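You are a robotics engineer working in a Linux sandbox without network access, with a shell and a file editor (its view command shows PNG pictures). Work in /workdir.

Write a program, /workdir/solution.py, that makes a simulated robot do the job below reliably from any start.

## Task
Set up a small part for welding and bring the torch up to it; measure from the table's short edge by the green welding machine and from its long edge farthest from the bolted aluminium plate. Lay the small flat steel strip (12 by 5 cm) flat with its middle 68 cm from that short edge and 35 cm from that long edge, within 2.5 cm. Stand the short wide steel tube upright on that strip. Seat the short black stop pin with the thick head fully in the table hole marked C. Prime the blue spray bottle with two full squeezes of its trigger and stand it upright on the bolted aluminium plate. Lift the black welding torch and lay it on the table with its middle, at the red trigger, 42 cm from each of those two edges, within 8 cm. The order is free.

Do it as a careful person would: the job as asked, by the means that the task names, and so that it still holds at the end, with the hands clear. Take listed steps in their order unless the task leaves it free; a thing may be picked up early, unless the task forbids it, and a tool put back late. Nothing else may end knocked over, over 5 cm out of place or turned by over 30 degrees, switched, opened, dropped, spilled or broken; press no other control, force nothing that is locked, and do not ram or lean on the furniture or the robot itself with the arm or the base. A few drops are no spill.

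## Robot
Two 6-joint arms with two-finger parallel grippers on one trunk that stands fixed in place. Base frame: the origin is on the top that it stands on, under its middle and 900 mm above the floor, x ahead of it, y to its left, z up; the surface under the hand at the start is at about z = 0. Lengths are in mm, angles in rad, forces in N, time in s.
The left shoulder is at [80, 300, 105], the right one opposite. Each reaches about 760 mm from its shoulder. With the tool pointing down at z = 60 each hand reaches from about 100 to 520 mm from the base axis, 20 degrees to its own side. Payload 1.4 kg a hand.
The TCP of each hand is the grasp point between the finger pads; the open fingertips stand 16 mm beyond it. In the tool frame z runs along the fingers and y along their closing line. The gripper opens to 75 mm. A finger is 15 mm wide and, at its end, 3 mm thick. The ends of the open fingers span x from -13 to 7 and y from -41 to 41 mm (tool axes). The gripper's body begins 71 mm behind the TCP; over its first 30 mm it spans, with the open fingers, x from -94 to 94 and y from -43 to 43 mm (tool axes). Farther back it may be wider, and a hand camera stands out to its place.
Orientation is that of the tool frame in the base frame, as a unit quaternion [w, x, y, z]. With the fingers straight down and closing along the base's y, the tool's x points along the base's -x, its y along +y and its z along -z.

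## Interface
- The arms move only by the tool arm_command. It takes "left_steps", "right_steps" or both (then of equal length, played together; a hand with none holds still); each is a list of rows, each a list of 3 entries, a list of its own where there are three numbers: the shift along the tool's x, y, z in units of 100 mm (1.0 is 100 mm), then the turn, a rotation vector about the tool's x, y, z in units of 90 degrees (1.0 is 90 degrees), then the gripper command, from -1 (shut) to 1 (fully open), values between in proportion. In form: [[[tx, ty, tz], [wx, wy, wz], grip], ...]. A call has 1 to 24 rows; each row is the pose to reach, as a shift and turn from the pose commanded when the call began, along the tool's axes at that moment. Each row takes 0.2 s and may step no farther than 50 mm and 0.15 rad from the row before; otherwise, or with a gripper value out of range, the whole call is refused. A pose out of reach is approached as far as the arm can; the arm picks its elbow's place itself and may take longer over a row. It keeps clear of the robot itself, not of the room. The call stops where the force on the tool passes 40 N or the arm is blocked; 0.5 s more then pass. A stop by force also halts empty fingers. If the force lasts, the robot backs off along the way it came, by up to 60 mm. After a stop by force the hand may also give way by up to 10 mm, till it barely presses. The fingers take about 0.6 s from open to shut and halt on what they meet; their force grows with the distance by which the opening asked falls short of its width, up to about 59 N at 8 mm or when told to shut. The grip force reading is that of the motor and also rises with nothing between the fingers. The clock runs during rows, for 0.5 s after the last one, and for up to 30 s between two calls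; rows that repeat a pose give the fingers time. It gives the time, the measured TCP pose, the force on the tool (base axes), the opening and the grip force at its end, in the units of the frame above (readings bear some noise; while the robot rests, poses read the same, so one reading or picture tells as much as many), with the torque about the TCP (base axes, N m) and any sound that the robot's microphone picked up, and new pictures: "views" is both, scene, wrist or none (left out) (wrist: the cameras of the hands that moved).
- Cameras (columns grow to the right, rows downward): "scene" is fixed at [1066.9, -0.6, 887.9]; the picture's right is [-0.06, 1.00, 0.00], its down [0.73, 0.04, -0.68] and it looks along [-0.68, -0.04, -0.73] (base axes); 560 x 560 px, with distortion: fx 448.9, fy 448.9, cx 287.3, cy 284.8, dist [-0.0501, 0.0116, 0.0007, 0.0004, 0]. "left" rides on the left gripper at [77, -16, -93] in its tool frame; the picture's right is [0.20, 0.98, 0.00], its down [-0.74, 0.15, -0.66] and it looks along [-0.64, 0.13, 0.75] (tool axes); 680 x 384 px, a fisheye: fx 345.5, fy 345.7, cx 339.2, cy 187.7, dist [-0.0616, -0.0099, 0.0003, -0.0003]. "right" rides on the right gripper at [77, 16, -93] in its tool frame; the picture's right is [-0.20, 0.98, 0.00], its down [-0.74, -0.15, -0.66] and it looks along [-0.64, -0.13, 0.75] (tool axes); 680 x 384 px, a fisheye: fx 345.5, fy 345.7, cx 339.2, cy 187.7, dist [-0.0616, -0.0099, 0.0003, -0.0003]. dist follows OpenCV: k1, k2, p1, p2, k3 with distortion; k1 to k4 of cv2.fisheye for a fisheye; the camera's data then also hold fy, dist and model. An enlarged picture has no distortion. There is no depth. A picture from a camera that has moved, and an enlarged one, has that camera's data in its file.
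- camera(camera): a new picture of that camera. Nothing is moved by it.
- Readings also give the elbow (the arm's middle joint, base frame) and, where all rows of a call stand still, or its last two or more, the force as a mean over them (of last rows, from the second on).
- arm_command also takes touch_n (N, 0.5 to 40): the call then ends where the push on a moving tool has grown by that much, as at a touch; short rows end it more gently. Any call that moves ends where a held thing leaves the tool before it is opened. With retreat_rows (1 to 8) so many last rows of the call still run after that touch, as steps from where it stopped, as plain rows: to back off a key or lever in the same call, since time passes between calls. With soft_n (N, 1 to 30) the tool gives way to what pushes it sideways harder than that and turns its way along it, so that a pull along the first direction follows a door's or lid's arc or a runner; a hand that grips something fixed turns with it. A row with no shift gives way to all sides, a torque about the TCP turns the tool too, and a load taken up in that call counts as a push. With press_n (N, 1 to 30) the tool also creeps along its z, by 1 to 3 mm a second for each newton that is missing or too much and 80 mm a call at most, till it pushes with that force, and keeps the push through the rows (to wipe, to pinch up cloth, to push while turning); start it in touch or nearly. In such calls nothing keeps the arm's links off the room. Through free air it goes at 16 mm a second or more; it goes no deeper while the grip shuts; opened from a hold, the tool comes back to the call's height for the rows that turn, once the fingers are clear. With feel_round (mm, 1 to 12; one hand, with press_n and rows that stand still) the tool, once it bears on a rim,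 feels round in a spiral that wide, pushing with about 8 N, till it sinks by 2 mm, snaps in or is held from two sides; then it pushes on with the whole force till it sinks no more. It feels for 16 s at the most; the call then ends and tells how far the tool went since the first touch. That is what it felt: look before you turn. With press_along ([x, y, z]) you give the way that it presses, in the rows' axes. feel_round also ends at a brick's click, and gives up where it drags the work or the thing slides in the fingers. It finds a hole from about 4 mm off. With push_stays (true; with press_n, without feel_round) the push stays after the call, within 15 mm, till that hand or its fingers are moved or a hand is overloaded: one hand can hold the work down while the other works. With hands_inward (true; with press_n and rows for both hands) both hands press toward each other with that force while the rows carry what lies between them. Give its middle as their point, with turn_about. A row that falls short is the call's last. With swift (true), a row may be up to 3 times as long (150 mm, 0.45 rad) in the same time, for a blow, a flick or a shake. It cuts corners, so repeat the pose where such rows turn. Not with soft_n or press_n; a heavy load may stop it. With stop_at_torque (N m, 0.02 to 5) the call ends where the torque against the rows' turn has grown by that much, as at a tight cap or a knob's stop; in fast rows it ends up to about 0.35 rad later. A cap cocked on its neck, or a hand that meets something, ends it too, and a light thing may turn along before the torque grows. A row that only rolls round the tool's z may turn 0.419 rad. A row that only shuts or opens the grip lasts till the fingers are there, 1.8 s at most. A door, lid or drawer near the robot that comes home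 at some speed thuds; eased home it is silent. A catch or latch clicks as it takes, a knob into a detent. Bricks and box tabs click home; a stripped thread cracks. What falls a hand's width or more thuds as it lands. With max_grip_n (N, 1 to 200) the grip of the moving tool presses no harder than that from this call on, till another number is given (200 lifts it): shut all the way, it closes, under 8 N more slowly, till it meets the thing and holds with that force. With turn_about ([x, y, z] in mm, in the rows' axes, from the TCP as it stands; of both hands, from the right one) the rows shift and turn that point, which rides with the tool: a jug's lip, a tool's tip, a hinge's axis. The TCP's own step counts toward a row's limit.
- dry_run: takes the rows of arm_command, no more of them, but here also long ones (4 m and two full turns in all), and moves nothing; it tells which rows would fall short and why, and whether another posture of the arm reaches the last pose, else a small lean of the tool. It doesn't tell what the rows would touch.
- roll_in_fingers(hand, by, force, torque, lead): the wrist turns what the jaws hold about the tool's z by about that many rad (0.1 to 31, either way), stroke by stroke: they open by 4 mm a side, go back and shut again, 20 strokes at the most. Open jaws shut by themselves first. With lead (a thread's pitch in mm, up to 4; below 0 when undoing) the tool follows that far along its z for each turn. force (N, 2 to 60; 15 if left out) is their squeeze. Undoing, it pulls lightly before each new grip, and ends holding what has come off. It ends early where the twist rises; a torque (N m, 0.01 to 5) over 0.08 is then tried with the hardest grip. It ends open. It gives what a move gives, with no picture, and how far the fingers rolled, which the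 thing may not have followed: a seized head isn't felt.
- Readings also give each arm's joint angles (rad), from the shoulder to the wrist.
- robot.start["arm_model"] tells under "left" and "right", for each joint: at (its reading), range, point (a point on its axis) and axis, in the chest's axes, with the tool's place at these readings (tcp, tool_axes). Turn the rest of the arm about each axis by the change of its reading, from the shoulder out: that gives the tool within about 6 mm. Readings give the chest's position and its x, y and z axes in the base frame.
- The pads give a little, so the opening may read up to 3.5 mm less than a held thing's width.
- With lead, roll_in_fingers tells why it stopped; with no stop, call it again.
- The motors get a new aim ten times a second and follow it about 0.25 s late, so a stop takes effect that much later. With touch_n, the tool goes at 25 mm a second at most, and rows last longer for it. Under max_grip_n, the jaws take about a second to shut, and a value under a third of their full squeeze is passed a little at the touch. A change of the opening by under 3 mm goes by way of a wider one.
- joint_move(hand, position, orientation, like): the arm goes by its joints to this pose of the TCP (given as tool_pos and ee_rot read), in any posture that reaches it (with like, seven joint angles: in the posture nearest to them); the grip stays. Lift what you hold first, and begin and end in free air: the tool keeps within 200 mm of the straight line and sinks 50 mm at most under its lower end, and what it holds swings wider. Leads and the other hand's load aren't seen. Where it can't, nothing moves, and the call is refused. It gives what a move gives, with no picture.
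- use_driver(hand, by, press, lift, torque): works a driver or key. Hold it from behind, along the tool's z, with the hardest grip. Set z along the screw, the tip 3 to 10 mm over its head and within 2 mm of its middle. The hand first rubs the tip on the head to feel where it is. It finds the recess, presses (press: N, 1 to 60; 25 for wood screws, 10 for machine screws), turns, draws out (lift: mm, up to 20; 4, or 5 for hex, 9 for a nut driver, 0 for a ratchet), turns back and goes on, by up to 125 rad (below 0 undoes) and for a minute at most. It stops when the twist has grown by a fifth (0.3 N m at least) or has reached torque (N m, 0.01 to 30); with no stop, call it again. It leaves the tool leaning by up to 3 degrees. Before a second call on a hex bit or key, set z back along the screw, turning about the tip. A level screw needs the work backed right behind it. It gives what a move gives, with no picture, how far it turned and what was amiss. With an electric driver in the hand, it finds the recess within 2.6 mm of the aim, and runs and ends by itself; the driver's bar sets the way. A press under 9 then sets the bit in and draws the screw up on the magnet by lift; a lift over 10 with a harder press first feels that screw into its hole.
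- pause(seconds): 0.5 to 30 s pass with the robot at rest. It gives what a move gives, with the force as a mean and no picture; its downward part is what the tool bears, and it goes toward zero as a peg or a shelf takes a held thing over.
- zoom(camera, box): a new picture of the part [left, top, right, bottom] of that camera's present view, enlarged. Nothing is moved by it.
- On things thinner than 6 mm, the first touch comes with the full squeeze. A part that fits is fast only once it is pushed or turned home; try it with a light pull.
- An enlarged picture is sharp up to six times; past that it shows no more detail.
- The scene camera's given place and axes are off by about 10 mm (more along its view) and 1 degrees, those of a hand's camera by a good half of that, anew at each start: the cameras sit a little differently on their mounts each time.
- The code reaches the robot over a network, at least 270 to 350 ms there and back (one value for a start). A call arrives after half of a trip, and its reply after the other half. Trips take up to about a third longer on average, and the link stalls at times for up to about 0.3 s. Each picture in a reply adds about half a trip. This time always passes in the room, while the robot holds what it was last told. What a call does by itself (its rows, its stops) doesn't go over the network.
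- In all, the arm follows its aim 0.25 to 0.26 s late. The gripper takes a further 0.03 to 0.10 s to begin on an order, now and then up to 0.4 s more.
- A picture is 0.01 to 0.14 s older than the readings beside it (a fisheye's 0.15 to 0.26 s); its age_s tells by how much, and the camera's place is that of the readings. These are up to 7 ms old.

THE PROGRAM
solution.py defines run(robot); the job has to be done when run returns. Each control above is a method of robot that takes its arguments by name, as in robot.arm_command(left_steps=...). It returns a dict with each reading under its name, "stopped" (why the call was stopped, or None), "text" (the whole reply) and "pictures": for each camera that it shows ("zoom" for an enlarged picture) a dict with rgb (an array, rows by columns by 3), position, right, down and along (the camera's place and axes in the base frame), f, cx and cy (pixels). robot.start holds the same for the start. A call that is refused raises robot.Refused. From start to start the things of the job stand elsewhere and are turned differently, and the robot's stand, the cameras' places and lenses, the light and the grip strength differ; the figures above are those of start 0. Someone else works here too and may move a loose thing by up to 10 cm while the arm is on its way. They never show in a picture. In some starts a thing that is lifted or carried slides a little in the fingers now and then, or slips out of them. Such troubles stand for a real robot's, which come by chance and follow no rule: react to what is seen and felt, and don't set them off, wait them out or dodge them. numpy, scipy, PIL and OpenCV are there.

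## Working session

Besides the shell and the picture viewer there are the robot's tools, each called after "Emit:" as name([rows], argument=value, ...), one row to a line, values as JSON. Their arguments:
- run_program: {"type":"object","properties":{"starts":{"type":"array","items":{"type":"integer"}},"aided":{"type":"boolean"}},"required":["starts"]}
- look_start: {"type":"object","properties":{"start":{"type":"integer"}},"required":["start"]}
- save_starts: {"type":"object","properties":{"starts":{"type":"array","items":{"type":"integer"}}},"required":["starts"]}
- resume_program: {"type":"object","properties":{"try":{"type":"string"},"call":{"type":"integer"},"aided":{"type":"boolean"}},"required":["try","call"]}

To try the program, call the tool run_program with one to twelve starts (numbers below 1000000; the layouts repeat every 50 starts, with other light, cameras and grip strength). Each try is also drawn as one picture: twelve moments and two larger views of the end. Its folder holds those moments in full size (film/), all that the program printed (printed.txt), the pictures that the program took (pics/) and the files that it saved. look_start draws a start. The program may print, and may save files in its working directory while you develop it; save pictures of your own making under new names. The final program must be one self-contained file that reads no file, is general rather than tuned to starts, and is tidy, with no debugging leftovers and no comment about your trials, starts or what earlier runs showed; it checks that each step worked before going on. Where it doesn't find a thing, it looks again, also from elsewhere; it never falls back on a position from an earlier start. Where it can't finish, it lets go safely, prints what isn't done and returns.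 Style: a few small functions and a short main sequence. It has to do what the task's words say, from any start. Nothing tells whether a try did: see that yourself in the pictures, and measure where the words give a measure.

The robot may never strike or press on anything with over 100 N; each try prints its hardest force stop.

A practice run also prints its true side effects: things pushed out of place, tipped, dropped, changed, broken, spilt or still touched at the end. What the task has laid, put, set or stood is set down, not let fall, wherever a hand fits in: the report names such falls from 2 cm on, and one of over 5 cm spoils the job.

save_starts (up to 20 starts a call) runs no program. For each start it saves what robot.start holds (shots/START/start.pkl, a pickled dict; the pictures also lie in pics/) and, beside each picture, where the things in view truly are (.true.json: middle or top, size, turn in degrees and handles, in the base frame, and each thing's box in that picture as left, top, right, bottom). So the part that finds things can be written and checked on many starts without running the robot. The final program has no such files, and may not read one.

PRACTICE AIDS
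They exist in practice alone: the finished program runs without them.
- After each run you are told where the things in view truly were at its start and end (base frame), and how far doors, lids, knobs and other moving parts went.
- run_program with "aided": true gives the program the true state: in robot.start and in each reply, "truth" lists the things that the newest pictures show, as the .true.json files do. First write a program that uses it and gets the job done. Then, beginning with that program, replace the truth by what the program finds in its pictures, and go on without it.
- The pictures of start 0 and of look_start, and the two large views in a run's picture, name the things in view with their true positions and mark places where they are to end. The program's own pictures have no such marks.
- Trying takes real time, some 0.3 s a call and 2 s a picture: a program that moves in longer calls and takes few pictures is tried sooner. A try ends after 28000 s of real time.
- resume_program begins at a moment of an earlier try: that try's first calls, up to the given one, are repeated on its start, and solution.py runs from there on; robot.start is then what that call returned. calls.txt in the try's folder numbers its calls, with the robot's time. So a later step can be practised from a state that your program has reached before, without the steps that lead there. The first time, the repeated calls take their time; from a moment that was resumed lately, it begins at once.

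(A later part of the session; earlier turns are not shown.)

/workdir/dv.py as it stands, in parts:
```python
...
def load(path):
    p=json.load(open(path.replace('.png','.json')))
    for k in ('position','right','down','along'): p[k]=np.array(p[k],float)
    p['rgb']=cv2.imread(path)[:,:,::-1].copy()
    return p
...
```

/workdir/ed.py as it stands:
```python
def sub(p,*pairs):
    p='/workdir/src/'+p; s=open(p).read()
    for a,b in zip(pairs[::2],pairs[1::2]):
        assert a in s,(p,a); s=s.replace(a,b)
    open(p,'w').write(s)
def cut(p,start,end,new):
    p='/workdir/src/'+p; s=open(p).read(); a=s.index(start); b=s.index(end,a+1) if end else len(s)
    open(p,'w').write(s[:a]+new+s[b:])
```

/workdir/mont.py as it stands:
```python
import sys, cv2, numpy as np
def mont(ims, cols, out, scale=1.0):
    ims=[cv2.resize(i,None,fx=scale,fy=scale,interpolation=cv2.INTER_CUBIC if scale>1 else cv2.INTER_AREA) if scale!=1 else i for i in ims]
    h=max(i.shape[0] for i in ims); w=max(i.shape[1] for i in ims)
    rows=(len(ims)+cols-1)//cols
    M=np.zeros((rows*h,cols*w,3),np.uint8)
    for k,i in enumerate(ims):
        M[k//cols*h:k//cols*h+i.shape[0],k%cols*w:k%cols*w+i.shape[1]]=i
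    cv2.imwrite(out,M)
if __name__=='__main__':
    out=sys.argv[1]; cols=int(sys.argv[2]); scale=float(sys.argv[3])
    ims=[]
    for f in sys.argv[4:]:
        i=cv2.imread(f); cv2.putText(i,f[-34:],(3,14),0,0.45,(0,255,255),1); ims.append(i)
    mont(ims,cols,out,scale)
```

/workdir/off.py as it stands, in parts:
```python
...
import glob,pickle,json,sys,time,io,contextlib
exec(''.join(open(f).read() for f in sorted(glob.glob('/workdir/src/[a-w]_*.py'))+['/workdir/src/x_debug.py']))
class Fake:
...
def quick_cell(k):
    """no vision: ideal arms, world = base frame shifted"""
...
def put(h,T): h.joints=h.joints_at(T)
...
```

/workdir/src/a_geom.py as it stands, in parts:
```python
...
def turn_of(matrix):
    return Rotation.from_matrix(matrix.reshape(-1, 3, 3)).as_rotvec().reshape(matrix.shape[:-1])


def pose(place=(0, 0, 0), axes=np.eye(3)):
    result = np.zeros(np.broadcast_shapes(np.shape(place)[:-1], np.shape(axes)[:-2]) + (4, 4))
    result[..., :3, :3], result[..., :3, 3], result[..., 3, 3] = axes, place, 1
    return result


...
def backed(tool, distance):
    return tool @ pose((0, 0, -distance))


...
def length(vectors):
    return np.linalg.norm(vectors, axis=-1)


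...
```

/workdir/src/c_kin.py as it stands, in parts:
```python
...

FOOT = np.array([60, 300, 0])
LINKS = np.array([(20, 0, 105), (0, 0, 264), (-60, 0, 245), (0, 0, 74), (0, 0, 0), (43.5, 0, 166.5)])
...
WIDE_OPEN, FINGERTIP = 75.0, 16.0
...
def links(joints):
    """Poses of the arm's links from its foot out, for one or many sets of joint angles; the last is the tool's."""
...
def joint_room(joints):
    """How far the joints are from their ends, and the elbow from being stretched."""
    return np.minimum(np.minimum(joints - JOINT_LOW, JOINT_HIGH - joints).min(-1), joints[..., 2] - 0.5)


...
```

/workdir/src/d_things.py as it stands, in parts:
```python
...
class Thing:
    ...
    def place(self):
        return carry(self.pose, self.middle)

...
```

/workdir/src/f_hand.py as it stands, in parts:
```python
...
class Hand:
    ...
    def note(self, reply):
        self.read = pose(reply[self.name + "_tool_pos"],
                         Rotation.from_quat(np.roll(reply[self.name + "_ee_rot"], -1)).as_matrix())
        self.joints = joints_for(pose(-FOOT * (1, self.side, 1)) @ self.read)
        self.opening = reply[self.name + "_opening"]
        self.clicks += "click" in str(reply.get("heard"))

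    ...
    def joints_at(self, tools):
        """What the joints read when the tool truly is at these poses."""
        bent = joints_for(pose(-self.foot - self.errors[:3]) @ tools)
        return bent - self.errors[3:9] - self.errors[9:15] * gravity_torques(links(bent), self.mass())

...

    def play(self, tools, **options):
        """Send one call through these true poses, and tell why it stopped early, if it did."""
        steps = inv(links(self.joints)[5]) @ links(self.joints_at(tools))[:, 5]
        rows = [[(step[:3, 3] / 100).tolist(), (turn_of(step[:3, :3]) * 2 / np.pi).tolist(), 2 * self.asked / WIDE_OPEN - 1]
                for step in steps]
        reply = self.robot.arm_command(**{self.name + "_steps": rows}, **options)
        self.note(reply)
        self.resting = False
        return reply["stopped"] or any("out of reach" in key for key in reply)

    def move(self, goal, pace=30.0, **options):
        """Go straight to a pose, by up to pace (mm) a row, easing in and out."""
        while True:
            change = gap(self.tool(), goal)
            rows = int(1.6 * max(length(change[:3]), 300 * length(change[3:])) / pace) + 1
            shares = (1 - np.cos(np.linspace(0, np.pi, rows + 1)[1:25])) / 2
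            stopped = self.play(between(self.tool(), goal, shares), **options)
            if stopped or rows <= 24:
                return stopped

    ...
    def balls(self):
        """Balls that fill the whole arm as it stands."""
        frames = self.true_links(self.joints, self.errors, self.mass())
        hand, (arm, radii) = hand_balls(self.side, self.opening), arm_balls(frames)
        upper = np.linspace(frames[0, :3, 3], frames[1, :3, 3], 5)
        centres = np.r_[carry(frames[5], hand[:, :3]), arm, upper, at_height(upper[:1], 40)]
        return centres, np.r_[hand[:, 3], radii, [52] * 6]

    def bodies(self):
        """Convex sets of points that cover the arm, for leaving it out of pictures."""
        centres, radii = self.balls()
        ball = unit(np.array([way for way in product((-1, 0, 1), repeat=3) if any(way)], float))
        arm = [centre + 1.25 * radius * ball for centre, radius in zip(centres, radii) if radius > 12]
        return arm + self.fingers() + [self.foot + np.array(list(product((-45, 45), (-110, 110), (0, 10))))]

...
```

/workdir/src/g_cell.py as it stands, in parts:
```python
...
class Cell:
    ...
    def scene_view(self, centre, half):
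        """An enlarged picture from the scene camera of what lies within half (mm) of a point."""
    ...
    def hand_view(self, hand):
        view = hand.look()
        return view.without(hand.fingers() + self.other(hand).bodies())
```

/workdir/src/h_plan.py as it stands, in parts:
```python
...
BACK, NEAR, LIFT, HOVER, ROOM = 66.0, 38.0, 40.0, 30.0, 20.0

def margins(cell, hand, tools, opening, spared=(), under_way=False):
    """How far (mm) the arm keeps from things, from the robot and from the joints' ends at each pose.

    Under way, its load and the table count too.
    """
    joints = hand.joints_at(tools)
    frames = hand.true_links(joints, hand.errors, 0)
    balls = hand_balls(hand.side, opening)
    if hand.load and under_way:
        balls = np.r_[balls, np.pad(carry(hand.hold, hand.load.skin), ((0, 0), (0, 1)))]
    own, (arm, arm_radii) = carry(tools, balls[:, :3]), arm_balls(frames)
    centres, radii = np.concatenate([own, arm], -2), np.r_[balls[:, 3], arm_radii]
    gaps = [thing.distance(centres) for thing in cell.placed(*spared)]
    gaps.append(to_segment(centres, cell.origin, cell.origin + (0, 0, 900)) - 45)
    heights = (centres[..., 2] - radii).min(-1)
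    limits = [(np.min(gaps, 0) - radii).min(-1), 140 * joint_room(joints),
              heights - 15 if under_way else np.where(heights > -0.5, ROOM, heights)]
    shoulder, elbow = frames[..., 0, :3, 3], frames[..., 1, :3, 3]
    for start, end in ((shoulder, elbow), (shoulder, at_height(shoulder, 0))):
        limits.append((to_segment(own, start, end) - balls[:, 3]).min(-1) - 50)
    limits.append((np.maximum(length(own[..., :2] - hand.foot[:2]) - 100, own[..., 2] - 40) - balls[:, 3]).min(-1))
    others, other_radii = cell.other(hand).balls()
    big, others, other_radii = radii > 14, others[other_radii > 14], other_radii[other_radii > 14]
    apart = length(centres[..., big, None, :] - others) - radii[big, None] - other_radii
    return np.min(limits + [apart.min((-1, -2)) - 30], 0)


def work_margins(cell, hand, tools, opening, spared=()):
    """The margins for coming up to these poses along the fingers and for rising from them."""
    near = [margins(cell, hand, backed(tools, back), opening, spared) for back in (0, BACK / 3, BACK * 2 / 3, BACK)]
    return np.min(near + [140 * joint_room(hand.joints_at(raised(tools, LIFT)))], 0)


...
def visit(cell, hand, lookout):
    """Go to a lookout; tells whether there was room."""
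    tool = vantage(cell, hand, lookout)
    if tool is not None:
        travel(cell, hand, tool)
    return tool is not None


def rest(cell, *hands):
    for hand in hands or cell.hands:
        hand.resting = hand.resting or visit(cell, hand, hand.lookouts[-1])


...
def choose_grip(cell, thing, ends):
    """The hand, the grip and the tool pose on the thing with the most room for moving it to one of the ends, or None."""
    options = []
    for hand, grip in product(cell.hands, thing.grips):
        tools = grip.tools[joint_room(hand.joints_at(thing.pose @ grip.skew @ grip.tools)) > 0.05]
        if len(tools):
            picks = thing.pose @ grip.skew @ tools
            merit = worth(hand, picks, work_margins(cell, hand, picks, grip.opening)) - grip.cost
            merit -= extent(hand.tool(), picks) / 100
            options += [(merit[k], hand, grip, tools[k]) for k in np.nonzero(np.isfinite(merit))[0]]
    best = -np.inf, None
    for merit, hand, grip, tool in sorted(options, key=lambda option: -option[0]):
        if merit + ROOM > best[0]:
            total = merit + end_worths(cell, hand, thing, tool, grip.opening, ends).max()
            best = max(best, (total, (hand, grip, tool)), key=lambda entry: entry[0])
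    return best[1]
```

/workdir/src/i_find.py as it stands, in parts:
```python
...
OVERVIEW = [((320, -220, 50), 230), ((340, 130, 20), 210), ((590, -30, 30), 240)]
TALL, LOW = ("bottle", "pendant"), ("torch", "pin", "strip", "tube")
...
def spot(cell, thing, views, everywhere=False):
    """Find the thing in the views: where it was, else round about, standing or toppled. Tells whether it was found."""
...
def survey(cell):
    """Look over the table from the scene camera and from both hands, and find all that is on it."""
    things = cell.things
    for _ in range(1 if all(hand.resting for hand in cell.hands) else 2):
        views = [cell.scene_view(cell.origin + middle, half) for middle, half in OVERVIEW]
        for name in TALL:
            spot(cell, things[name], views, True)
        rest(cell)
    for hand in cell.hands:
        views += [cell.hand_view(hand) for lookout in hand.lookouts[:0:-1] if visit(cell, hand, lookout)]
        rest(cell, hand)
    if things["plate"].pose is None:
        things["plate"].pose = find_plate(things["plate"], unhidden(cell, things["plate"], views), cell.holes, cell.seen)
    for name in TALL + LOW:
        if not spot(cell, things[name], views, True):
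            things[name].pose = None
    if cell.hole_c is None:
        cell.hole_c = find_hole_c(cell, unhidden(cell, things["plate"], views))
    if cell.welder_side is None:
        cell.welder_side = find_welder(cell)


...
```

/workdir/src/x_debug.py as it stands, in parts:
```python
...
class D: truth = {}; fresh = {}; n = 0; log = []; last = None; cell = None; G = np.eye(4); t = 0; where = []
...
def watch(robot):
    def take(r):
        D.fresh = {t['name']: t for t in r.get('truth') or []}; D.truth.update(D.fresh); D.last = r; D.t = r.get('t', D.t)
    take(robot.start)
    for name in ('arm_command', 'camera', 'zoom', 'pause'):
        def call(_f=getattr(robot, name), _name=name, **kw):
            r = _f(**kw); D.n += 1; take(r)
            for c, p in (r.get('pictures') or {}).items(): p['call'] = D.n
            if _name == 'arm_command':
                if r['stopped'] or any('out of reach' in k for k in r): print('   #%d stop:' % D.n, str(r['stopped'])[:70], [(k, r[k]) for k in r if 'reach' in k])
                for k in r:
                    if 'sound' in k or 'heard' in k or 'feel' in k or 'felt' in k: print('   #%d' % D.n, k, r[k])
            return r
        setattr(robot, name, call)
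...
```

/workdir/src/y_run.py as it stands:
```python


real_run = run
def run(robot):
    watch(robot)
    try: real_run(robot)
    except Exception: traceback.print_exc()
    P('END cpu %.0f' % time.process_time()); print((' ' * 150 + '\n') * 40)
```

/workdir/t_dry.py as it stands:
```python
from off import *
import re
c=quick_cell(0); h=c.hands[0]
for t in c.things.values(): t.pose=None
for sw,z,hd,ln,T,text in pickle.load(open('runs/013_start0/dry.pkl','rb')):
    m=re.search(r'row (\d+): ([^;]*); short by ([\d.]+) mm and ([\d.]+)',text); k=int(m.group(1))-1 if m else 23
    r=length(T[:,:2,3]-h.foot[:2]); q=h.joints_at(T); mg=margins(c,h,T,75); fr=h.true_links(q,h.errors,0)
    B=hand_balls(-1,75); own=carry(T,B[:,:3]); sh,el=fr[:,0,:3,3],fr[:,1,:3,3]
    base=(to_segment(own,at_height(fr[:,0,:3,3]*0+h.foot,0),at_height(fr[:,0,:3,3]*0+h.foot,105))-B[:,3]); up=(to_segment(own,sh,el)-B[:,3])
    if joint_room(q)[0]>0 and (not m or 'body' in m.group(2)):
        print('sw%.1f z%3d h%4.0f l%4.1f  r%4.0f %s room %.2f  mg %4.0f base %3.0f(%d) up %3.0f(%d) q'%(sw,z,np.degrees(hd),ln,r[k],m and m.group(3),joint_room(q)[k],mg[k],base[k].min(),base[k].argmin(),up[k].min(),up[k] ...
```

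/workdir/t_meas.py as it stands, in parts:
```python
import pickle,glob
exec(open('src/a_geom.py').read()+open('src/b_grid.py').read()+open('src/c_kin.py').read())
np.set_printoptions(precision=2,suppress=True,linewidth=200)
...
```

```bash
cd /workdir && cat > t_23.py <<'E'
from off import *
c=quick_cell(23); T=c.things
print({n:t.place() for n,t in T.items()})
th=T['tube']; T['bottle'].pose=None; T['strip'].pose=None
for h in c.hands: put(h,h.lookouts[-1])
h=c.hands[0]
for g in th.grips:
    P_=th.pose@g.tools; m=work_margins(c,h,P_,g.opening); jr=joint_room(h.joints_at(P_))
    pd=T['pendant'].pose; T['pendant'].pose=None; m2=work_margins(c,h,P_,g.opening); T['pendant'].pose=pd
    for k in np.argsort(-m)[:6]: print(g.opening,k//(len(m)//24)*15,k%(len(m)//24),m[k].round(1),m2[k].round(1),jr[k].round(2),[margins(c,h,backed(P_[k:k+1],b),g.opening)[0].round(1) for b in (0,22,44,66)])
    print('no pendant',[(int(k//(len(m)//24)*15),int(k%(len(m)//24)),float(m2[k].round()),float(m[k].round())) for k in np.argsort(-m2)[:8]])
E
python3 t_23.py; python3 mont.py viz/a.png 2 1 shots/23/pics/000_scene.png shots/23/pics/000_right.png
```

```text
{'strip': array([ 288., -206.,    3.]), 'tube': array([ 150., -233.,   15.]), 'pin': array([230. , -50. ,  32.4]), 'bottle': array([ 362. , -298. ,  111.8]), 'torch': array([405.4,  36.1,  17. ]), 'pendant': array([ 220., -425.,   46.]), 'plate': array([586. , -85. ,   6.5])}
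64 15 2 -10.0 -10.0 0.48 [np.float64(-10.0), np.float64(-4.4), np.float64(2.2), np.float64(9.0)]
64 0 0 -11.0 -11.0 0.48 [np.float64(-11.0), np.float64(-10.6), np.float64(11.0), np.float64(18.1)]
64 0 1 -11.9 -11.9 0.4 [np.float64(-11.4), np.float64(-11.9), np.float64(-0.1), np.float64(1.4)]
64 0 2 -13.2 -13.2 0.48 [np.float64(-13.2), np.float64(-9.1), np.float64(9.5), np.float64(20.0)]
64 345 1 -18.2 -18.2 0.4 [np.float64(-18.2), np.float64(-12.2), np.float64(-9.9), np.float64(-5.7)]
64 15 0 -18.2 -18.2 0.49 [np.float64(-18.2), np.float64(-13.4), np.float64(-7.2), np.float64(0.1)]
no pendant [(15, 2, -10.0, -10.0), (0, 0, -11.0, -11.0), (0, 1, -12.0, -12.0), (0, 2, -13.0, -13.0), (345, 1, -18.0, -18.0), (15, 0, -18.0, -18.0), (345, 0, -18.0, -18.0), (90, 1, -19.0, -19.0)]
56 30 3 -5.3 -5.3 0.35 [np.float64(-5.3), np.float64(1.9), np.float64(8.9), np.float64(12.4)]
56 15 3 -8.2 -8.2 0.36 [np.float64(-8.2), np.float64(2.2), np.float64(12.7), np.float64(13.3)]
56 45 3 -11.5 -11.5 0.35 [np.float64(-11.5), np.float64(-3.6), np.float64(3.9), np.float64(10.6)]
56 60 3 -13.4 -13.4 0.36 [np.float64(-13.4), np.float64(-5.9), np.float64(1.5), np.float64(8.3)]
56 30 4 -14.2 -14.2 0.21 [np.float64(-14.2), np.float64(8.3), np.float64(5.0), np.float64(-6.6)]
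56 45 4 -14.2 -14.2 0.21 [np.float64(-14.2), np.float64(9.5), np.float64(5.2), np.float64(-6.5)]
no pendant [(30, 3, -5.0, -5.0), (15, 3, -8.0, -8.0), (45, 3, -11.0, -11.0), (60, 3, -13.0, -13.0), (30, 4, -14.0, -14.0), (45, 4, -14.0, -14.0), (15, 4, -14.0, -14.0), (0, 3, -15.0, -15.0)]
```

```bash
cd /workdir && cat > t_23.py <<'E'
from off import *
import inspect
src=open('src/h_plan.py').read(); src=src[src.index('def margins'):src.index('def work_margins')].replace('def margins','def parts').replace('return np.min(limits + [apart.min((-1, -2)) - 30], 0)','return np.array(limits + [apart.min((-1, -2)) - 30])'); exec(src)
c=quick_cell(23); T=c.things
th=T['tube']; T['bottle'].pose=None; T['strip'].pose=None
for h in c.hands: put(h,h.lookouts[-1])
print('things joints floor upper column foot other')
for h in c.hands:
  for g in th.grips:
    P_=th.pose@g.tools; m=work_margins(c,h,P_,g.opening); n=len(m)//24
    for k in np.argsort(-m)[:4]: print(h.name,g.opening,k//n*15,k%n,m[k].round(1),parts(c,h,P_[k:k+1],g.opening)[:,0],parts(c,h,backed(P_[k:k+1],66),g.opening)[:,0],h.joints_at(P_[k]))
E
python3 t_23.py; python3 - <<'E'
import json,numpy as np
for k in range(30):
    t={t['name']:t for t in json.load(open(f'/workdir/shots/{k}/pics/000_scene.true.json'))['things']}
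    c=np.array(t['tube offcut']['centre']); print(k,c[:2],round(np.hypot(*(c[:2]-(60,-300)))),end=' | ')
E
```

```text
things joints floor upper column foot other
right 64 15 2 -10.0 [ 13.3  67.5  20.  -10.   -7.3  -5.2 387.2] [ 41.1  28.2  20.    9.   38.1  31.1 380.7] [ 0.5 -0.2  2.5  1.1 -0.   0.2]
right 64 0 0 -11.0 [ 13.4  67.5  20.    3.2   3.2 -11.  404.7] [ 43.   33.7  20.   18.1  18.1  33.  404.8] [ 0.5 -0.4  2.6  1.   0.   0.5]
right 64 0 1 -11.9 [ 13.5  55.9  20.    3.2   3.  -11.4 396.7] [ 40.9  35.2  20.    1.4   1.4  30.9 394.5] [ 0.6 -0.7  2.7  1.   0.1  0.6]
right 64 0 2 -13.2 [ 13.4  67.9  20.    7.1   8.9 -13.2 413. ] [ 41.1  28.3  20.   22.7  29.1  31.1 410.9] [ 0.4 -0.2  2.5  1.1 -0.1  0.4]
right 56 30 3 -5.3 [  9.4  49.3  20.   -5.3  10.8  -0.5 352.8] [ 34.5  12.4  20.   15.2  61.2  30.8 331.6] [ 0.6  0.2  2.3  1.2 -0.   0. ]
right 56 15 3 -8.2 [  9.4  50.5  20.    3.9  17.9  -8.2 385.6] [ 34.5  13.3  20.   21.5  53.3  27.6 377. ] [ 0.4  0.2  2.3  1.2 -0.1  0.2]
right 56 45 3 -11.5 [  9.5  49.4  20.  -11.5   5.6  -1.4 324.6] [ 34.5  12.4  20.   10.6  60.4  30.  292.4] [ 0.7  0.2  2.3  1.2  0.  -0.1]
right 56 60 3 -13.4 [  9.4  50.7  20.  -13.4   3.1  -9.  300.4] [ 34.5  13.5  20.    8.3  52.3  26.9 262. ] [ 0.8  0.2  2.3  1.2  0.1 -0.2]
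left 64 315 0 -36.4 [ 13.5 -36.4  20.  159.9 398.2 367.7 -30.8] [ 43.  -36.4  20.  161.3 404.4 367.7 -30.7] [-1.4  1.3  0.2  1.6 -0.  -0.6]
left 64 300 0 -37.6 [ 10.7 -36.4  20.  141.6 383.2 352.9 -33.9] [ 43.  -36.4  20.  142.6 389.7 352.9 -37.1] [-1.4  1.3  0.2  1.6 -0.  -0.3]
left 64 330 0 -39.8 [ 13.4 -36.4  20.  181.2 416.6 386.1 -27.4] [ 43.  -36.4  20.  183.1 422.7 386.1 -35.1] [-1.3  1.3  0.2  1.6 -0.  -0.8]
left 64 60 2 -42.8 [ 13.4 -42.8  20.  196.5 357.7 327.7 -42.3] [ 41.1 -40.1  20.  180.9 348.5 318.1 -30.9] [-1.3  0.9  1.   1.1  0.1 -2.4]
left 56 240 1 -7.0 [  9.4 126.7  20.  232.4 349.4 319.4  -7. ] [  1.1 132.3  20.  227.1 319.3 289.2  28.1] [-1.3  0.7  1.4  0.4  0.5  0.6]
left 56 255 1 -9.7 [  9.4 146.9  20.  238.4 332.7 302.7  -9.7] [ 19.9 159.7  20.  235.6 292.2 262.2  40.3] [-1.3  0.6  1.5  0.2  0.4  0.4]
left 56 240 2 -13.8 [  9.4 118.7 -13.8 241.7 349.7 319.7  19.2] [-11.5 109.   20.  238.9 314.7 284.7  53.8] [-1.2  0.6  1.6  0.1  0.7  0.6]
left 56 210 2 -13.8 [  9.4  53.3 -13.8 200.7 403.2 373.2  -7.8] [  2.1  16.3  20.  175.3 391.  360.8   8.2] [-1.2  1.   0.9  1.   1.   1.3]
0 [ 177. -208.] 149 | 1 [ 151. -193.] 140 | 2 [ 165. -225.] 129 | 3 [ 261. -152.] 250 | 4 [ 180. -210.] 150 | 5 [181. -74.] 256 | 6 [ 180. -160.] 184 | 7 [ 200. -214.] 164 | 8 [ 166. -184.] 157 | 9 [ 180. -115.] 221 | 10 [ 196. -111.] 233 | 11 [ 180. -160.] 184 | 12 [ 229. -155.] 223 | 13 [ 180. -210.] 150 | 14 [ 180. -160.] 184 | 15 [ 154. -186.] 148 | 16 [ 171. -213.] 141 | 17 [ 169. -201.] 147 | 18 [ 158. -186.] 150 | 19 [ 200. -175.] 188 | 20 [ 217. -133.] 229 | 21 [151. -89.] 230 | 22 [ 201. -168.] 193 | 23 [ 150. -233.] 112 | 24 [ 160. -115.] 210 | 25 [ 183. -108.] 228 | 26 [ 180. -160.] 184 | 27 [ 180. -160.] 184 | 28 [ 221. -130.] 234 | 29 [ 217. -235.] 170 | 
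```

View /workdir/viz/a.png

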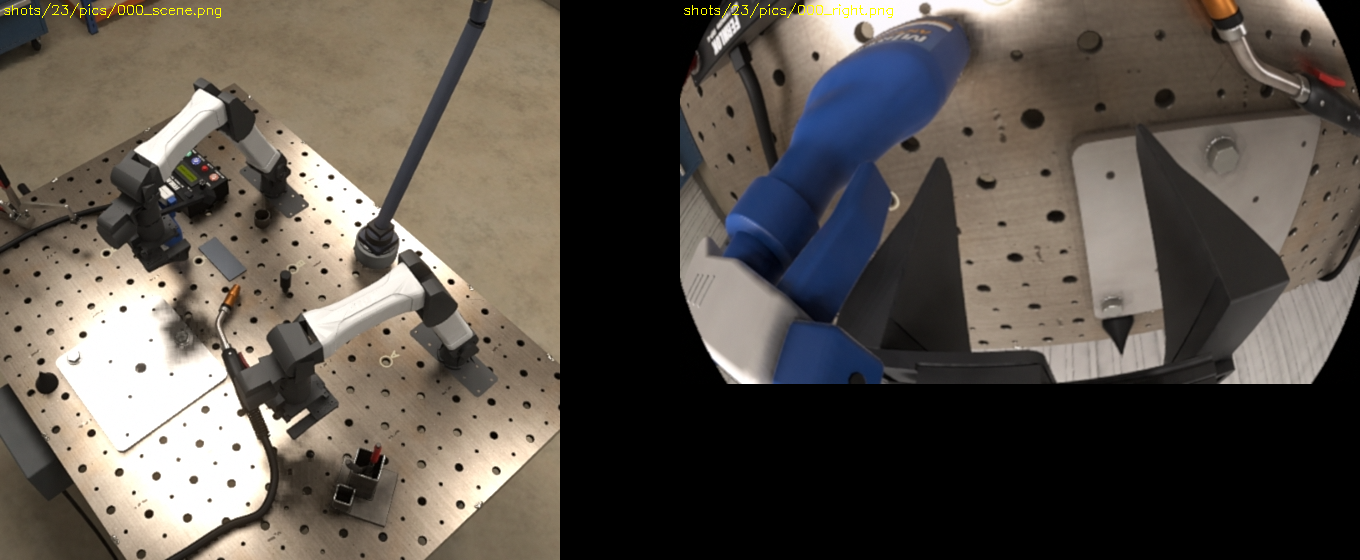

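```bash
cd /workdir && python3 t_dry.py; python3 - <<'E'
import pickle
o=pickle.load(open('/workdir/runs/013_start0/dry.pkl','rb'))
print(o[12][-1][:600])
E
```

```text
sw0.8 z 22 h-110 l 0.0  r 132 7.0 room 0.42  mg  -14 base  61(70) up  49(71) q [ 0.4 -0.6  2.6  1.1  0.   1.6]
sw0.8 z 22 h-110 l 0.3  r 132 5.0 room 0.07  mg  -13 base  60(70) up  44(70) q [ 0.8 -0.5  2.6  1.2  0.3  2. ]
sw0.8 z 22 h-110 l-0.3  r 124 12.0 room 0.37  mg  -21 base  52(71) up  50(71) q [ 0.  -0.5  2.7  1.  -0.3  1.2]
sw0.8 z 22 h -90 l 0.0  r 124 8.0 room 0.43  mg  -18 base  60(72) up  49(72) q [ 0.4 -0.5  2.6  1.   0.   1.2]
sw0.8 z 22 h -90 l 0.3  r 124 10.0 room 0.42  mg  -18 base  60(72) up  47(71) q [ 0.8 -0.6  2.6  1.1  0.3  1.6]
sw0.8 z 22 h -90 l-0.3  r 124 3.0 room 0.46  mg  -18 base  63(72) up  54(72) q [ 0.1 -0.3  2.6  1.  -0.2  0.9]
sw0.8 z 22 h -60 l 0.0  r 116 3.0 room 0.46  mg  -21 base  68(72) up  55(72) q [ 0.5 -0.5  2.6  1.   0.   0.8]
sw0.8 z 22 h -60 l 0.3  r 124 9.0 room 0.40  mg  -14 base  64(72) up  53(72) q [ 0.8 -0.6  2.6  1.   0.3  1.1]
sw0.8 z 22 h -60 l-0.3  r  92 5.0 room 0.45  mg  -35 base  53(25) up  51(72) q [ 0.2 -0.2  2.6  1.1 -0.1  0.5]
sw0.8 z 22 h -30 l 0.0  r  84 4.0 room 0.41  mg  -34 base  37(0) up  34(0) q [ 0.6 -0.6  2.6  1.1  0.   0.3]
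sw0.8 z 22 h -30 l 0.3  r 116 6.0 room 0.36  mg   -8 base  52(0) up  44(1) q [ 0.8 -0.7  2.7  0.9  0.2  0.5]
sw0.8 z 22 h -30 l-0.3  r  76 3.0 room 0.42  mg  -35 base  43(0) up  29(0) q [ 0.5 -0.2  2.5  1.1 -0.1  0.2]
sw0.8 z 22 h   0 l 0.0  r 156 7.0 room 0.62  mg  -11 base  58(0) up  39(0) q [ 0.8 -0.2  2.4  0.9 -0.   0. ]
sw0.8 z 22 h   0 l 0.3  r 188 10.0 room 0.51  mg   -4 base  65(0) up  48(0) q [ 0.8 -0.4  2.5  0.7 -0.   0. ]
sw0.8 z 22 h   0 l-0.3  r 124 5.0 room 0.45  mg  -13 base  62(0) up  37(0) q [0.8 0.  2.4 1.1 0.  0. ]
sw0.8 z 22 h  30 l 0.0  r 148 8.0 room 0.59  mg  -12 base  55(0) up  38(0) q [ 0.9 -0.3  2.5  0.9 -0.  -0.4]
sw0.8 z 22 h  30 l 0.3  r 172 4.0 room 0.48  mg   -5 base  62(0) up  46(0) q [ 0.7 -0.4  2.6  0.8 -0.2 -0.5]
sw0.8 z 22 h  30 l-0.3  r 124 9.0 room 0.46  mg  -14 base  60(0) up  36(0) q [ 1.  -0.   2.4  1.1  0.1 -0.3]
sw0.8 z 22 h  60 l 0.0  r 124 10.0 room 0.48  mg  -14 base  71(0) up  61(0) q [ 1.  -0.4  2.6  1.  -0.  -0.8]
sw0.8 z 22 h  60 l 0.3  r 124 9.0 room 0.40  mg  -14 base  64(76) up  53(76) q [ 0.7 -0.6  2.6  1.  -0.3 -1.1]
sw0.8 z 22 h  60 l-0.3  r 124 10.0 room 0.48  mg  -15 base  75(0) up  60(0) q [ 1.2 -0.1  2.5  1.1  0.2 -0.6]
sw0.8 z 22 h  90 l 0.0  r 140 7.0 room 0.47  mg   -4 base  76(76) up  63(76) q [ 1.1 -0.4  2.6  1.  -0.  -1.3]
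sw0.8 z 22 h  90 l 0.3  r 132 6.0 room 0.42  mg  -12 base  68(76) up  54(75) q [ 0.7 -0.5  2.6  1.1 -0.3 -1.6]
sw0.8 z 22 h  90 l-0.3  r 148 3.0 room 0.52  mg   -1 base  86(76) up  75(76) q [ 1.3 -0.2  2.5  1.   0.3 -1. ]
sw0.8 z 22 h 110 l 0.0  r 148 9.0 room 0.43  mg   -2 base  75(74) up  62(74) q [ 1.  -0.5  2.6  1.  -0.  -1.6]
sw0.8 z 22 h 110 l 0.3  r 132 8.0 room 0.07  mg  -13 base  60(74) up  44(74) q [ 0.7 -0.5  2.6  1.2 -0.3 -2. ]
sw0.8 z 22 h 110 l-0.3  r 172 9.0 room 0.47  mg    1 base  98(74) up  88(75) q [ 1.3 -0.3  2.6  0.9  0.3 -1.4]
sw0.8 z 90 h-110 l 0.0  r 116 10.0 room 0.13  mg  -11 base  56(71) up  39(62) q [ 0.4 -0.7  2.4  1.4  0.   1.5]
sw0.8 z 90 h-110 l 0.3  r 108 10.0 room 0.02  mg  -13 base  55(53) up  37(53) q [ 0.8 -0.6  2.4  1.5  0.3  2. ]
sw0.8 z 90 h-110 l-0.3  r 124 7.0 room 0.17  mg  -10 base  57(71) up  40(71) q [ 0.  -0.5  2.4  1.4 -0.3  1.2]
sw0.8 z 90 h -90 l 0.0  r 108 10.0 room 0.16  mg  -11 base  55(72) up  39(72) q [ 0.4 -0.6  2.4  1.4  0.   1.2]
sw0.8 z 90 h -90 l 0.3  r 108 11.0 room 0.10  mg  -12 base  55(72) up  38(64) q [ 0.8 -0.7  2.4  1.4  0.3  1.6]
sw0.8 z 90 h -90 l-0.3  r 108 8.0 room 0.14  mg  -11 base  56(72) up  39(72) q [ 0.1 -0.4  2.4  1.4 -0.2  0.8]
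sw0.8 z 90 h -60 l 0.0  r 108 3.0 room 0.20  mg   -3 base  67(64) up  47(56) q [ 0.5 -0.5  2.4  1.3  0.   0.8]
sw0.8 z 90 h -60 l 0.3  r 108 9.0 room 0.21  mg   -8 base  58(72) up  42(64) q [ 0.8 -0.7  2.4  1.3  0.3  1.1]
sw0.8 z 90 h -60 l-0.3  r 100 6.0 room 0.14  mg   -8 base  61(25) up  45(47) q [ 0.3 -0.3  2.3  1.4 -0.2  0.5]
sw0.8 z 90 h -30 l 0.0  r  76 9.0 room 0.15  mg   -9 base  59(25) up  41(47) q [ 0.6 -0.6  2.4  1.4  0.   0.3]
sw0.8 z 90 h -30 l 0.3  r  84 6.0 room 0.21  mg   -6 base  58(64) up  44(56) q [ 0.8 -0.9  2.5  1.3  0.2  0.6]
sw0.8 z 90 h -30 l-0.3  r  76 9.0 room 0.10  mg  -14 base  55(25) up  42(0) q [ 0.5 -0.3  2.3  1.4 -0.1  0.2]
sw0.8 z 90 h   0 l 0.0  r 108 5.0 room 0.24  mg  -24 base  64(0) up  26(0) q [ 0.8 -0.5  2.3  1.3 -0.   0. ]
sw0.8 z 90 h   0 l 0.3  r 156 8.0 room 0.47  mg  -13 base  54(0) up  37(0) q [ 0.7 -0.6  2.4  1.1 -0.  -0. ]
sw0.8 z 90 h   0 l-0.3  r  84 7.0 room 0.11  mg  -26 base  83(25) up  24(0) q [ 0.8 -0.3  2.3  1.4  0.   0. ]
sw0.8 z 90 h  30 l 0.0  r  92 9.0 room 0.20  mg  -27 base  63(0) up  23(0) q [ 0.9 -0.6  2.4  1.3 -0.  -0.4]
sw0.8 z 90 h  30 l 0.3  r 132 8.0 room 0.37  mg  -14 base  51(0) up  36(0) q [ 0.7 -0.7  2.4  1.2 -0.2 -0.5]
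sw0.8 z 90 h  30 l-0.3  r  84 7.0 room 0.11  mg  -28 base  62(28) up  22(0) q [ 1.  -0.3  2.3  1.4  0.1 -0.2]
sw0.8 z 90 h  60 l 0.0  r 100 11.0 room 0.19  mg  -10 base  60(60) up  40(60) q [ 1.1 -0.6  2.4  1.3 -0.  -0.7]
sw0.8 z 90 h  60 l 0.3  r 108 10.0 room 0.21  mg   -8 base  58(76) up  42(68) q [ 0.7 -0.7  2.4  1.3 -0.3 -1.1]
sw0.8 z 90 h  60 l-0.3  r 100 4.0 room 0.14  mg   -8 base  61(28) up  45(52) q [ 1.2 -0.3  2.3  1.4  0.2 -0.5]
sw0.8 z 90 h  90 l 0.0  r 108 9.0 room 0.16  mg  -11 base  55(76) up  39(76) q [ 1.1 -0.6  2.4  1.4 -0.  -1.2]
sw0.8 z 90 h  90 l 0.3  r 108 10.0 room 0.10  mg  -12 base  55(76) up  38(68) q [ 0.7 -0.7  2.4  1.4 -0.3 -1.6]
sw0.8 z 90 h  90 l-0.3  r 108 8.0 room 0.14  mg  -11 base  56(76) up  39(76) q [ 1.4 -0.4  2.4  1.4  0.2 -0.8]
sw0.8 z 90 h 110 l 0.0  r 116 10.0 room 0.13  mg  -11 base  56(75) up  39(66) q [ 1.1 -0.7  2.4  1.4 -0.  -1.5]
sw0.8 z 90 h 110 l 0.3  r 116 4.0 room 0.05  mg   -6 base  62(65) up  44(57) q [ 0.7 -0.6  2.4  1.5 -0.3 -2. ]
sw0.8 z 90 h 110 l-0.3  r 124 5.0 room 0.17  mg  -10 base  57(75) up  40(75) q [ 1.5 -0.5  2.4  1.4  0.3 -1.2]
sw0.8 z150 h -30 l 0.3  r  76 None room 0.00  mg    0 base  70(25) up  56(25) q [ 0.8 -0.8  2.2  1.5  0.2  0.6]
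sw0.8 z150 h   0 l 0.3  r  76 None room 0.04  mg  -16 base  88(25) up  34(0) q [ 0.8 -0.9  2.2  1.5 -0.   0. ]
sw0.8 z150 h  30 l 0.3  r  76 None room 0.00  mg   -3 base  70(28) up  47(0) q [ 0.7 -0.8  2.2  1.5 -0.2 -0.6]
sw0.2 z 22 h -90 l 0.0  r 124 7.0 room 0.43  mg  -18 base  60(72) up  49(72) q [-0.1 -0.5  2.6  1.   0.   1.2]
sw0.2 z 22 h -45 l 0.0  r  92 10.0 room 0.42  mg  -34 base  59(72) up  44(19) q [-0.  -0.5  2.6  1.1  0.   0.5]
sw0.2 z 22 h   0 l 0.0  r 156 7.0 room 0.62  mg  -11 base  58(0) up  39(0) q [ 0.2 -0.2  2.4  0.9 -0.  -0. ]
sw0.2 z 22 h  45 l 0.0  r 116 9.0 room 0.48  mg  -14 base  45(0) up  36(0) q [ 0.4 -0.4  2.6  1.  -0.  -0.6]
sw0.2 z 22 h  90 l 0.0  r 124 4.0 room 0.43  mg  -18 base  60(76) up  49(76) q [ 0.5 -0.5  2.6  1.  -0.  -1.2]
sw1.2 z 22 h -90 l 0.0  r 156 4.0 room 0.51  mg    7 base  92(72) up  78(72) q [ 0.9 -0.4  2.5  1.   0.   1.3]
sw1.2 z 22 h -45 l 0.0  r  92 8.0 room 0.42  mg  -34 base  59(72) up  44(19) q [ 1.  -0.5  2.6  1.1  0.   0.5]
sw1.2 z 22 h   0 l 0.0  r 156 7.0 room 0.62  mg  -11 base  58(0) up  39(0) q [ 1.2 -0.2  2.4  0.9  0.   0. ]
sw1.2 z 22 h  45 l 0.0  r 148 4.0 room 0.57  mg    7 base  71(0) up  57(0) q [ 1.4 -0.3  2.5  0.9 -0.  -0.6]
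sw1.2 z 22 h  90 l 0.0  r 156 7.0 room 0.51  mg    7 base  92(76) up  78(76) q [ 1.5 -0.4  2.5  1.  -0.  -1.3]
sw0.0 z144 h  25 l 1.4  r 180 14.0 room 0.15  mg   -3 base  61(0) up  50(0) q [-1.  -1.   2.7  1.  -1.4 -1.1]
sw0.0 z208 h   0 l 0.9  r 144 None room 0.41  mg   18 base  82(0) up  68(0) q [ 0.  -1.1  2.2  1.1 -0.   0. ]
sw0.0 z208 h  25 l 0.9  r 144 None room 0.12  mg   16 base  88(0) up  71(0) q [-0.7 -0.9  2.1  1.4 -0.8 -0.9]
sw0.0 z208 h -25 l 0.9  r 144 None room 0.12  mg   16 base 105(0) up  92(0) q [ 0.7 -0.9  2.1  1.4  0.8  0.9]
sw0.0 z208 h   0 l 1.2  r 144 None room 0.15  mg   -5 base  50(0) up  45(0) q [ 0.  -1.4  2.4  0.9 -0.   0. ]
sw0.0 z 60 h   0 l 0.8  r 204 13.0 room 0.29  mg   -8 base  62(0) up  51(0) q [ 0.  -0.9  2.8  0.5 -0.   0. ]
sw0.0 z 60 h  25 l 0.8  r 192 8.0 room 0.34  mg   -8 base  61(0) up  51(0) q [-0.3 -0.9  2.7  0.6 -0.5 -0.6]
sw0.0 z 60 h -25 l 0.8  r 144 None room 0.33  mg  -12 base  55(0) up  42(1) q [ 0.5 -1.1  2.7  1.   0.6  0.8]
right hand would fall short: row 14, 15, 16, 17, 18, 19, 20, 21, 22, 23, 24 (row 14: the arm would meet the robot's body; short by 7.0 mm and 0.0 rad; no clear posture reaches the last pose from here)
```

```bash
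cd /workdir && python3 - <<'E'
import pickle,re,collections
o=pickle.load(open('/workdir/runs/013_start0/dry.pkl','rb'))
c=collections.Counter(re.sub(r'[\d.]+(, [\d.]+)*','N',a[-1]) for a in o)
for k,v in c.items(): print(v,k)
E
grep -h "reach" runs/01[0-5]*/printed.txt | head -5
```

```text
56 right hand would fall short: row N (row N: the arm would meet the robot's body; short by N mm and N rad; no clear posture reaches the last pose from here)
2 right hand would fall short: row N (row N: the arm would meet the robot's body; short by N mm and N rad; no clear posture reaches the last pose from here; it does with the tool turned by [N] rad about the base axes)
4 right hand would fall short: row N (row N: the arm would meet the robot's body; short by N mm and N rad; no clear posture reaches the last pose from here; it does with the tool turned by [-N] rad about the base axes)
4 right hand would fall short: row N (row N: the arm would meet the robot's body; short by N mm and N rad; no clear posture reaches the last pose from here; it does with the tool turned by [-N, -N] rad about the base axes)
1 right hand would fall short: row N (row N: the arm would meet the robot's body; short by N mm and N rad; no clear posture reaches the last pose from here; it does with the tool turned by [-N, -N, -N] rad about the base axes)
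21 right hand would fall short: row N (row N: joint N at its end (N is at the shoulder); short by N mm and N rad; no clear posture reaches the last pose from here)
4 right hand would fall short: row N (row N: joint N at its end (N is at the shoulder); short by N mm and N rad; no clear posture reaches the last pose from here; it does with the tool turned by [N, -N] rad about the base axes)
8 every row is in reach
1 right hand would fall short: row N (row N: the arm can't take that pose from this posture; short by N mm and N rad; no clear posture reaches the last pose from here; it does with the tool turned by [N] rad about the base axes)
1 right hand would fall short: row N (row N: joint N at its end (N is at the shoulder); short by N mm and N rad; no clear posture reaches the last pose from here; it does with the tool turned by [-N, -N] rad about the base axes)
1 right hand would fall short: row N (row N: joint N at its end (N is at the shoulder); short by N mm and N rad; no clear posture reaches the last pose from here; it does with the tool turned by [N] rad about the base axes)
   #121 stop: None [('right hand out of reach, approached as far as the arm can', "row 4 (row 4: the arm would meet the robot's body; short by 3.0 mm and 0.07 rad)")]
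   #122 stop: None [('right hand out of reach, approached as far as the arm can', "row 2 (row 2: the arm would meet the robot's body; short by 4.0 mm and 0.07 rad)")]
   #123 stop: None [('right hand out of reach, approached as far as the arm can', "row 2 (row 2: the arm would meet the robot's body; short by 5.0 mm and 0.07 rad)")]
   #124 stop: None [('right hand out of reach, approached as far as the arm can', "row 2 (row 2: the arm would meet the robot's body; short by 4.0 mm and 0.07 rad)")]
   #125 stop: None [('right hand out of reach, approached as far as the arm can', "row 2 (row 2: the arm would meet the robot's body; short by 5.0 mm and 0.07 rad)")]
```

```bash
cd /workdir && python3 - <<'E'
from ed import *
cut('f_hand.py','    def play(','    def move(','''    def rows(self, tools):
        """The argument of a call that leads through these true poses."""
        steps = inv(links(self.joints)[5]) @ links(self.joints_at(tools))[:, 5]
        grip = 2 * self.asked / WIDE_OPEN - 1
        return {self.name + "_steps": [[(step[:3, 3] / 100).tolist(), (turn_of(step[:3, :3]) * 2 / np.pi).tolist(), grip]
                                       for step in steps]}

    def reaches(self, tools):
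        """Whether the robot, which keeps clear of itself, would go through these poses once it has got to the first."""
        text = self.robot.dry_run(**self.rows(np.r_[tools[:1], tools]))["text"]
        return "fall short" not in text or "fall short: row 1 (" in text

    def play(self, tools, **options):
        """Send one call through these true poses, and tell why it stopped early, if it did."""
        reply = self.robot.arm_command(**self.rows(tools), **options)
        self.note(reply)
        self.resting = False
        return reply["stopped"] or any("out of reach" in key for key in reply)

''')
sub('h_plan.py',''' - balls[:, 3]).min(-1) - 50)
    limits.append((np.maximum(length(own[..., :2] - hand.foot[:2]) - 100, own[..., 2] - 40) - balls[:, 3]).min(-1))
''',''' - balls[:, 3]).min(-1) - 40)
    limits.append((length(np.maximum(abs(own - hand.foot) - FOOT_PLATE, 0)) - balls[:, 3]).min(-1) - 15)
''','''            best = max(best, (total, (hand, grip, tool)), key=lambda entry: entry[0])
''','''            pick = thing.pose @ grip.skew @ tool
            if total > best[0] and hand.reaches(np.array([backed(pick, back) for back in (BACK, NEAR, -3)])):
                best = total, (hand, grip, tool)
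''')
sub('c_kin.py','FOOT = np.array([60, 300, 0])','FOOT, FOOT_PLATE = np.array([(60, 300, 0), (45, 110, 10)])')
sub('f_hand.py','[self.foot + np.array(list(product((-45, 45), (-110, 110), (0, 10))))]','[self.foot + FOOT_PLATE * list(product((-1, 1), (-1, 1), (0, 1)))]')
sub('x_debug.py',"'zoom', 'pause')","'zoom', 'pause', 'dry_run')","            if _name == 'arm_command':","            if _name == 'dry_run' and 'short' in r['text']: print('   #%d dry:' % D.n, r['text'][:130])\n            if _name == 'arm_command':")
sub('i_find.py','''        views = [cell.scene_view(cell.origin + middle, half) for middle, half in OVERVIEW]
        for name in TALL:
            spot(cell, things[name], views, True)
        rest(cell)
    for hand in cell.hands:
        views += [cell.hand_view(hand) for lookout in hand.lookouts[:0:-1] if visit(cell, hand, lookout)]
''','''        views = [cell.scene_view(cell.origin + middle, half) for middle, half in OVERVIEW]
        views += [cell.hand_view(hand) for hand in cell.hands]
        for name in TALL:
            spot(cell, things[name], views, True)
        rest(cell)
    for hand in cell.hands:
        views += [cell.hand_view(hand) for lookout in hand.lookouts[1:-1] if visit(cell, hand, lookout)]
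''')
E
sed -i 's/^G_\[.P.\]=lambda \*a:None/G_["P"]=lambda *a:None; Hand.reaches=lambda *a:True/' t_plan.py; ./build.sh src/x_debug.py src/y_run.py; python3 t_plan.py 23 2 12
```

```text
23 7s r3 bottle r48 m6 w17 r2 sqr20 strip r70 m10 w10 r2 tube r64 m13 w6 r2 pin r56 m16 w18 r2 torch l70 m17 w19 r2
2 7s bottle r75 m20 w17 sql20 strip r70 m10 w10 r2 tube r64 m13 w6 pin r56 m16 w18 r2 torch l70 m17 w19 r2
12 13s bottle r75 m6 w15 r3 r2 sql18 strip r70 m10 w6 r2 tube r64 m13 w6 r2 pin r56 m16 w18 r2 torch l70 m17 w19 r2
```

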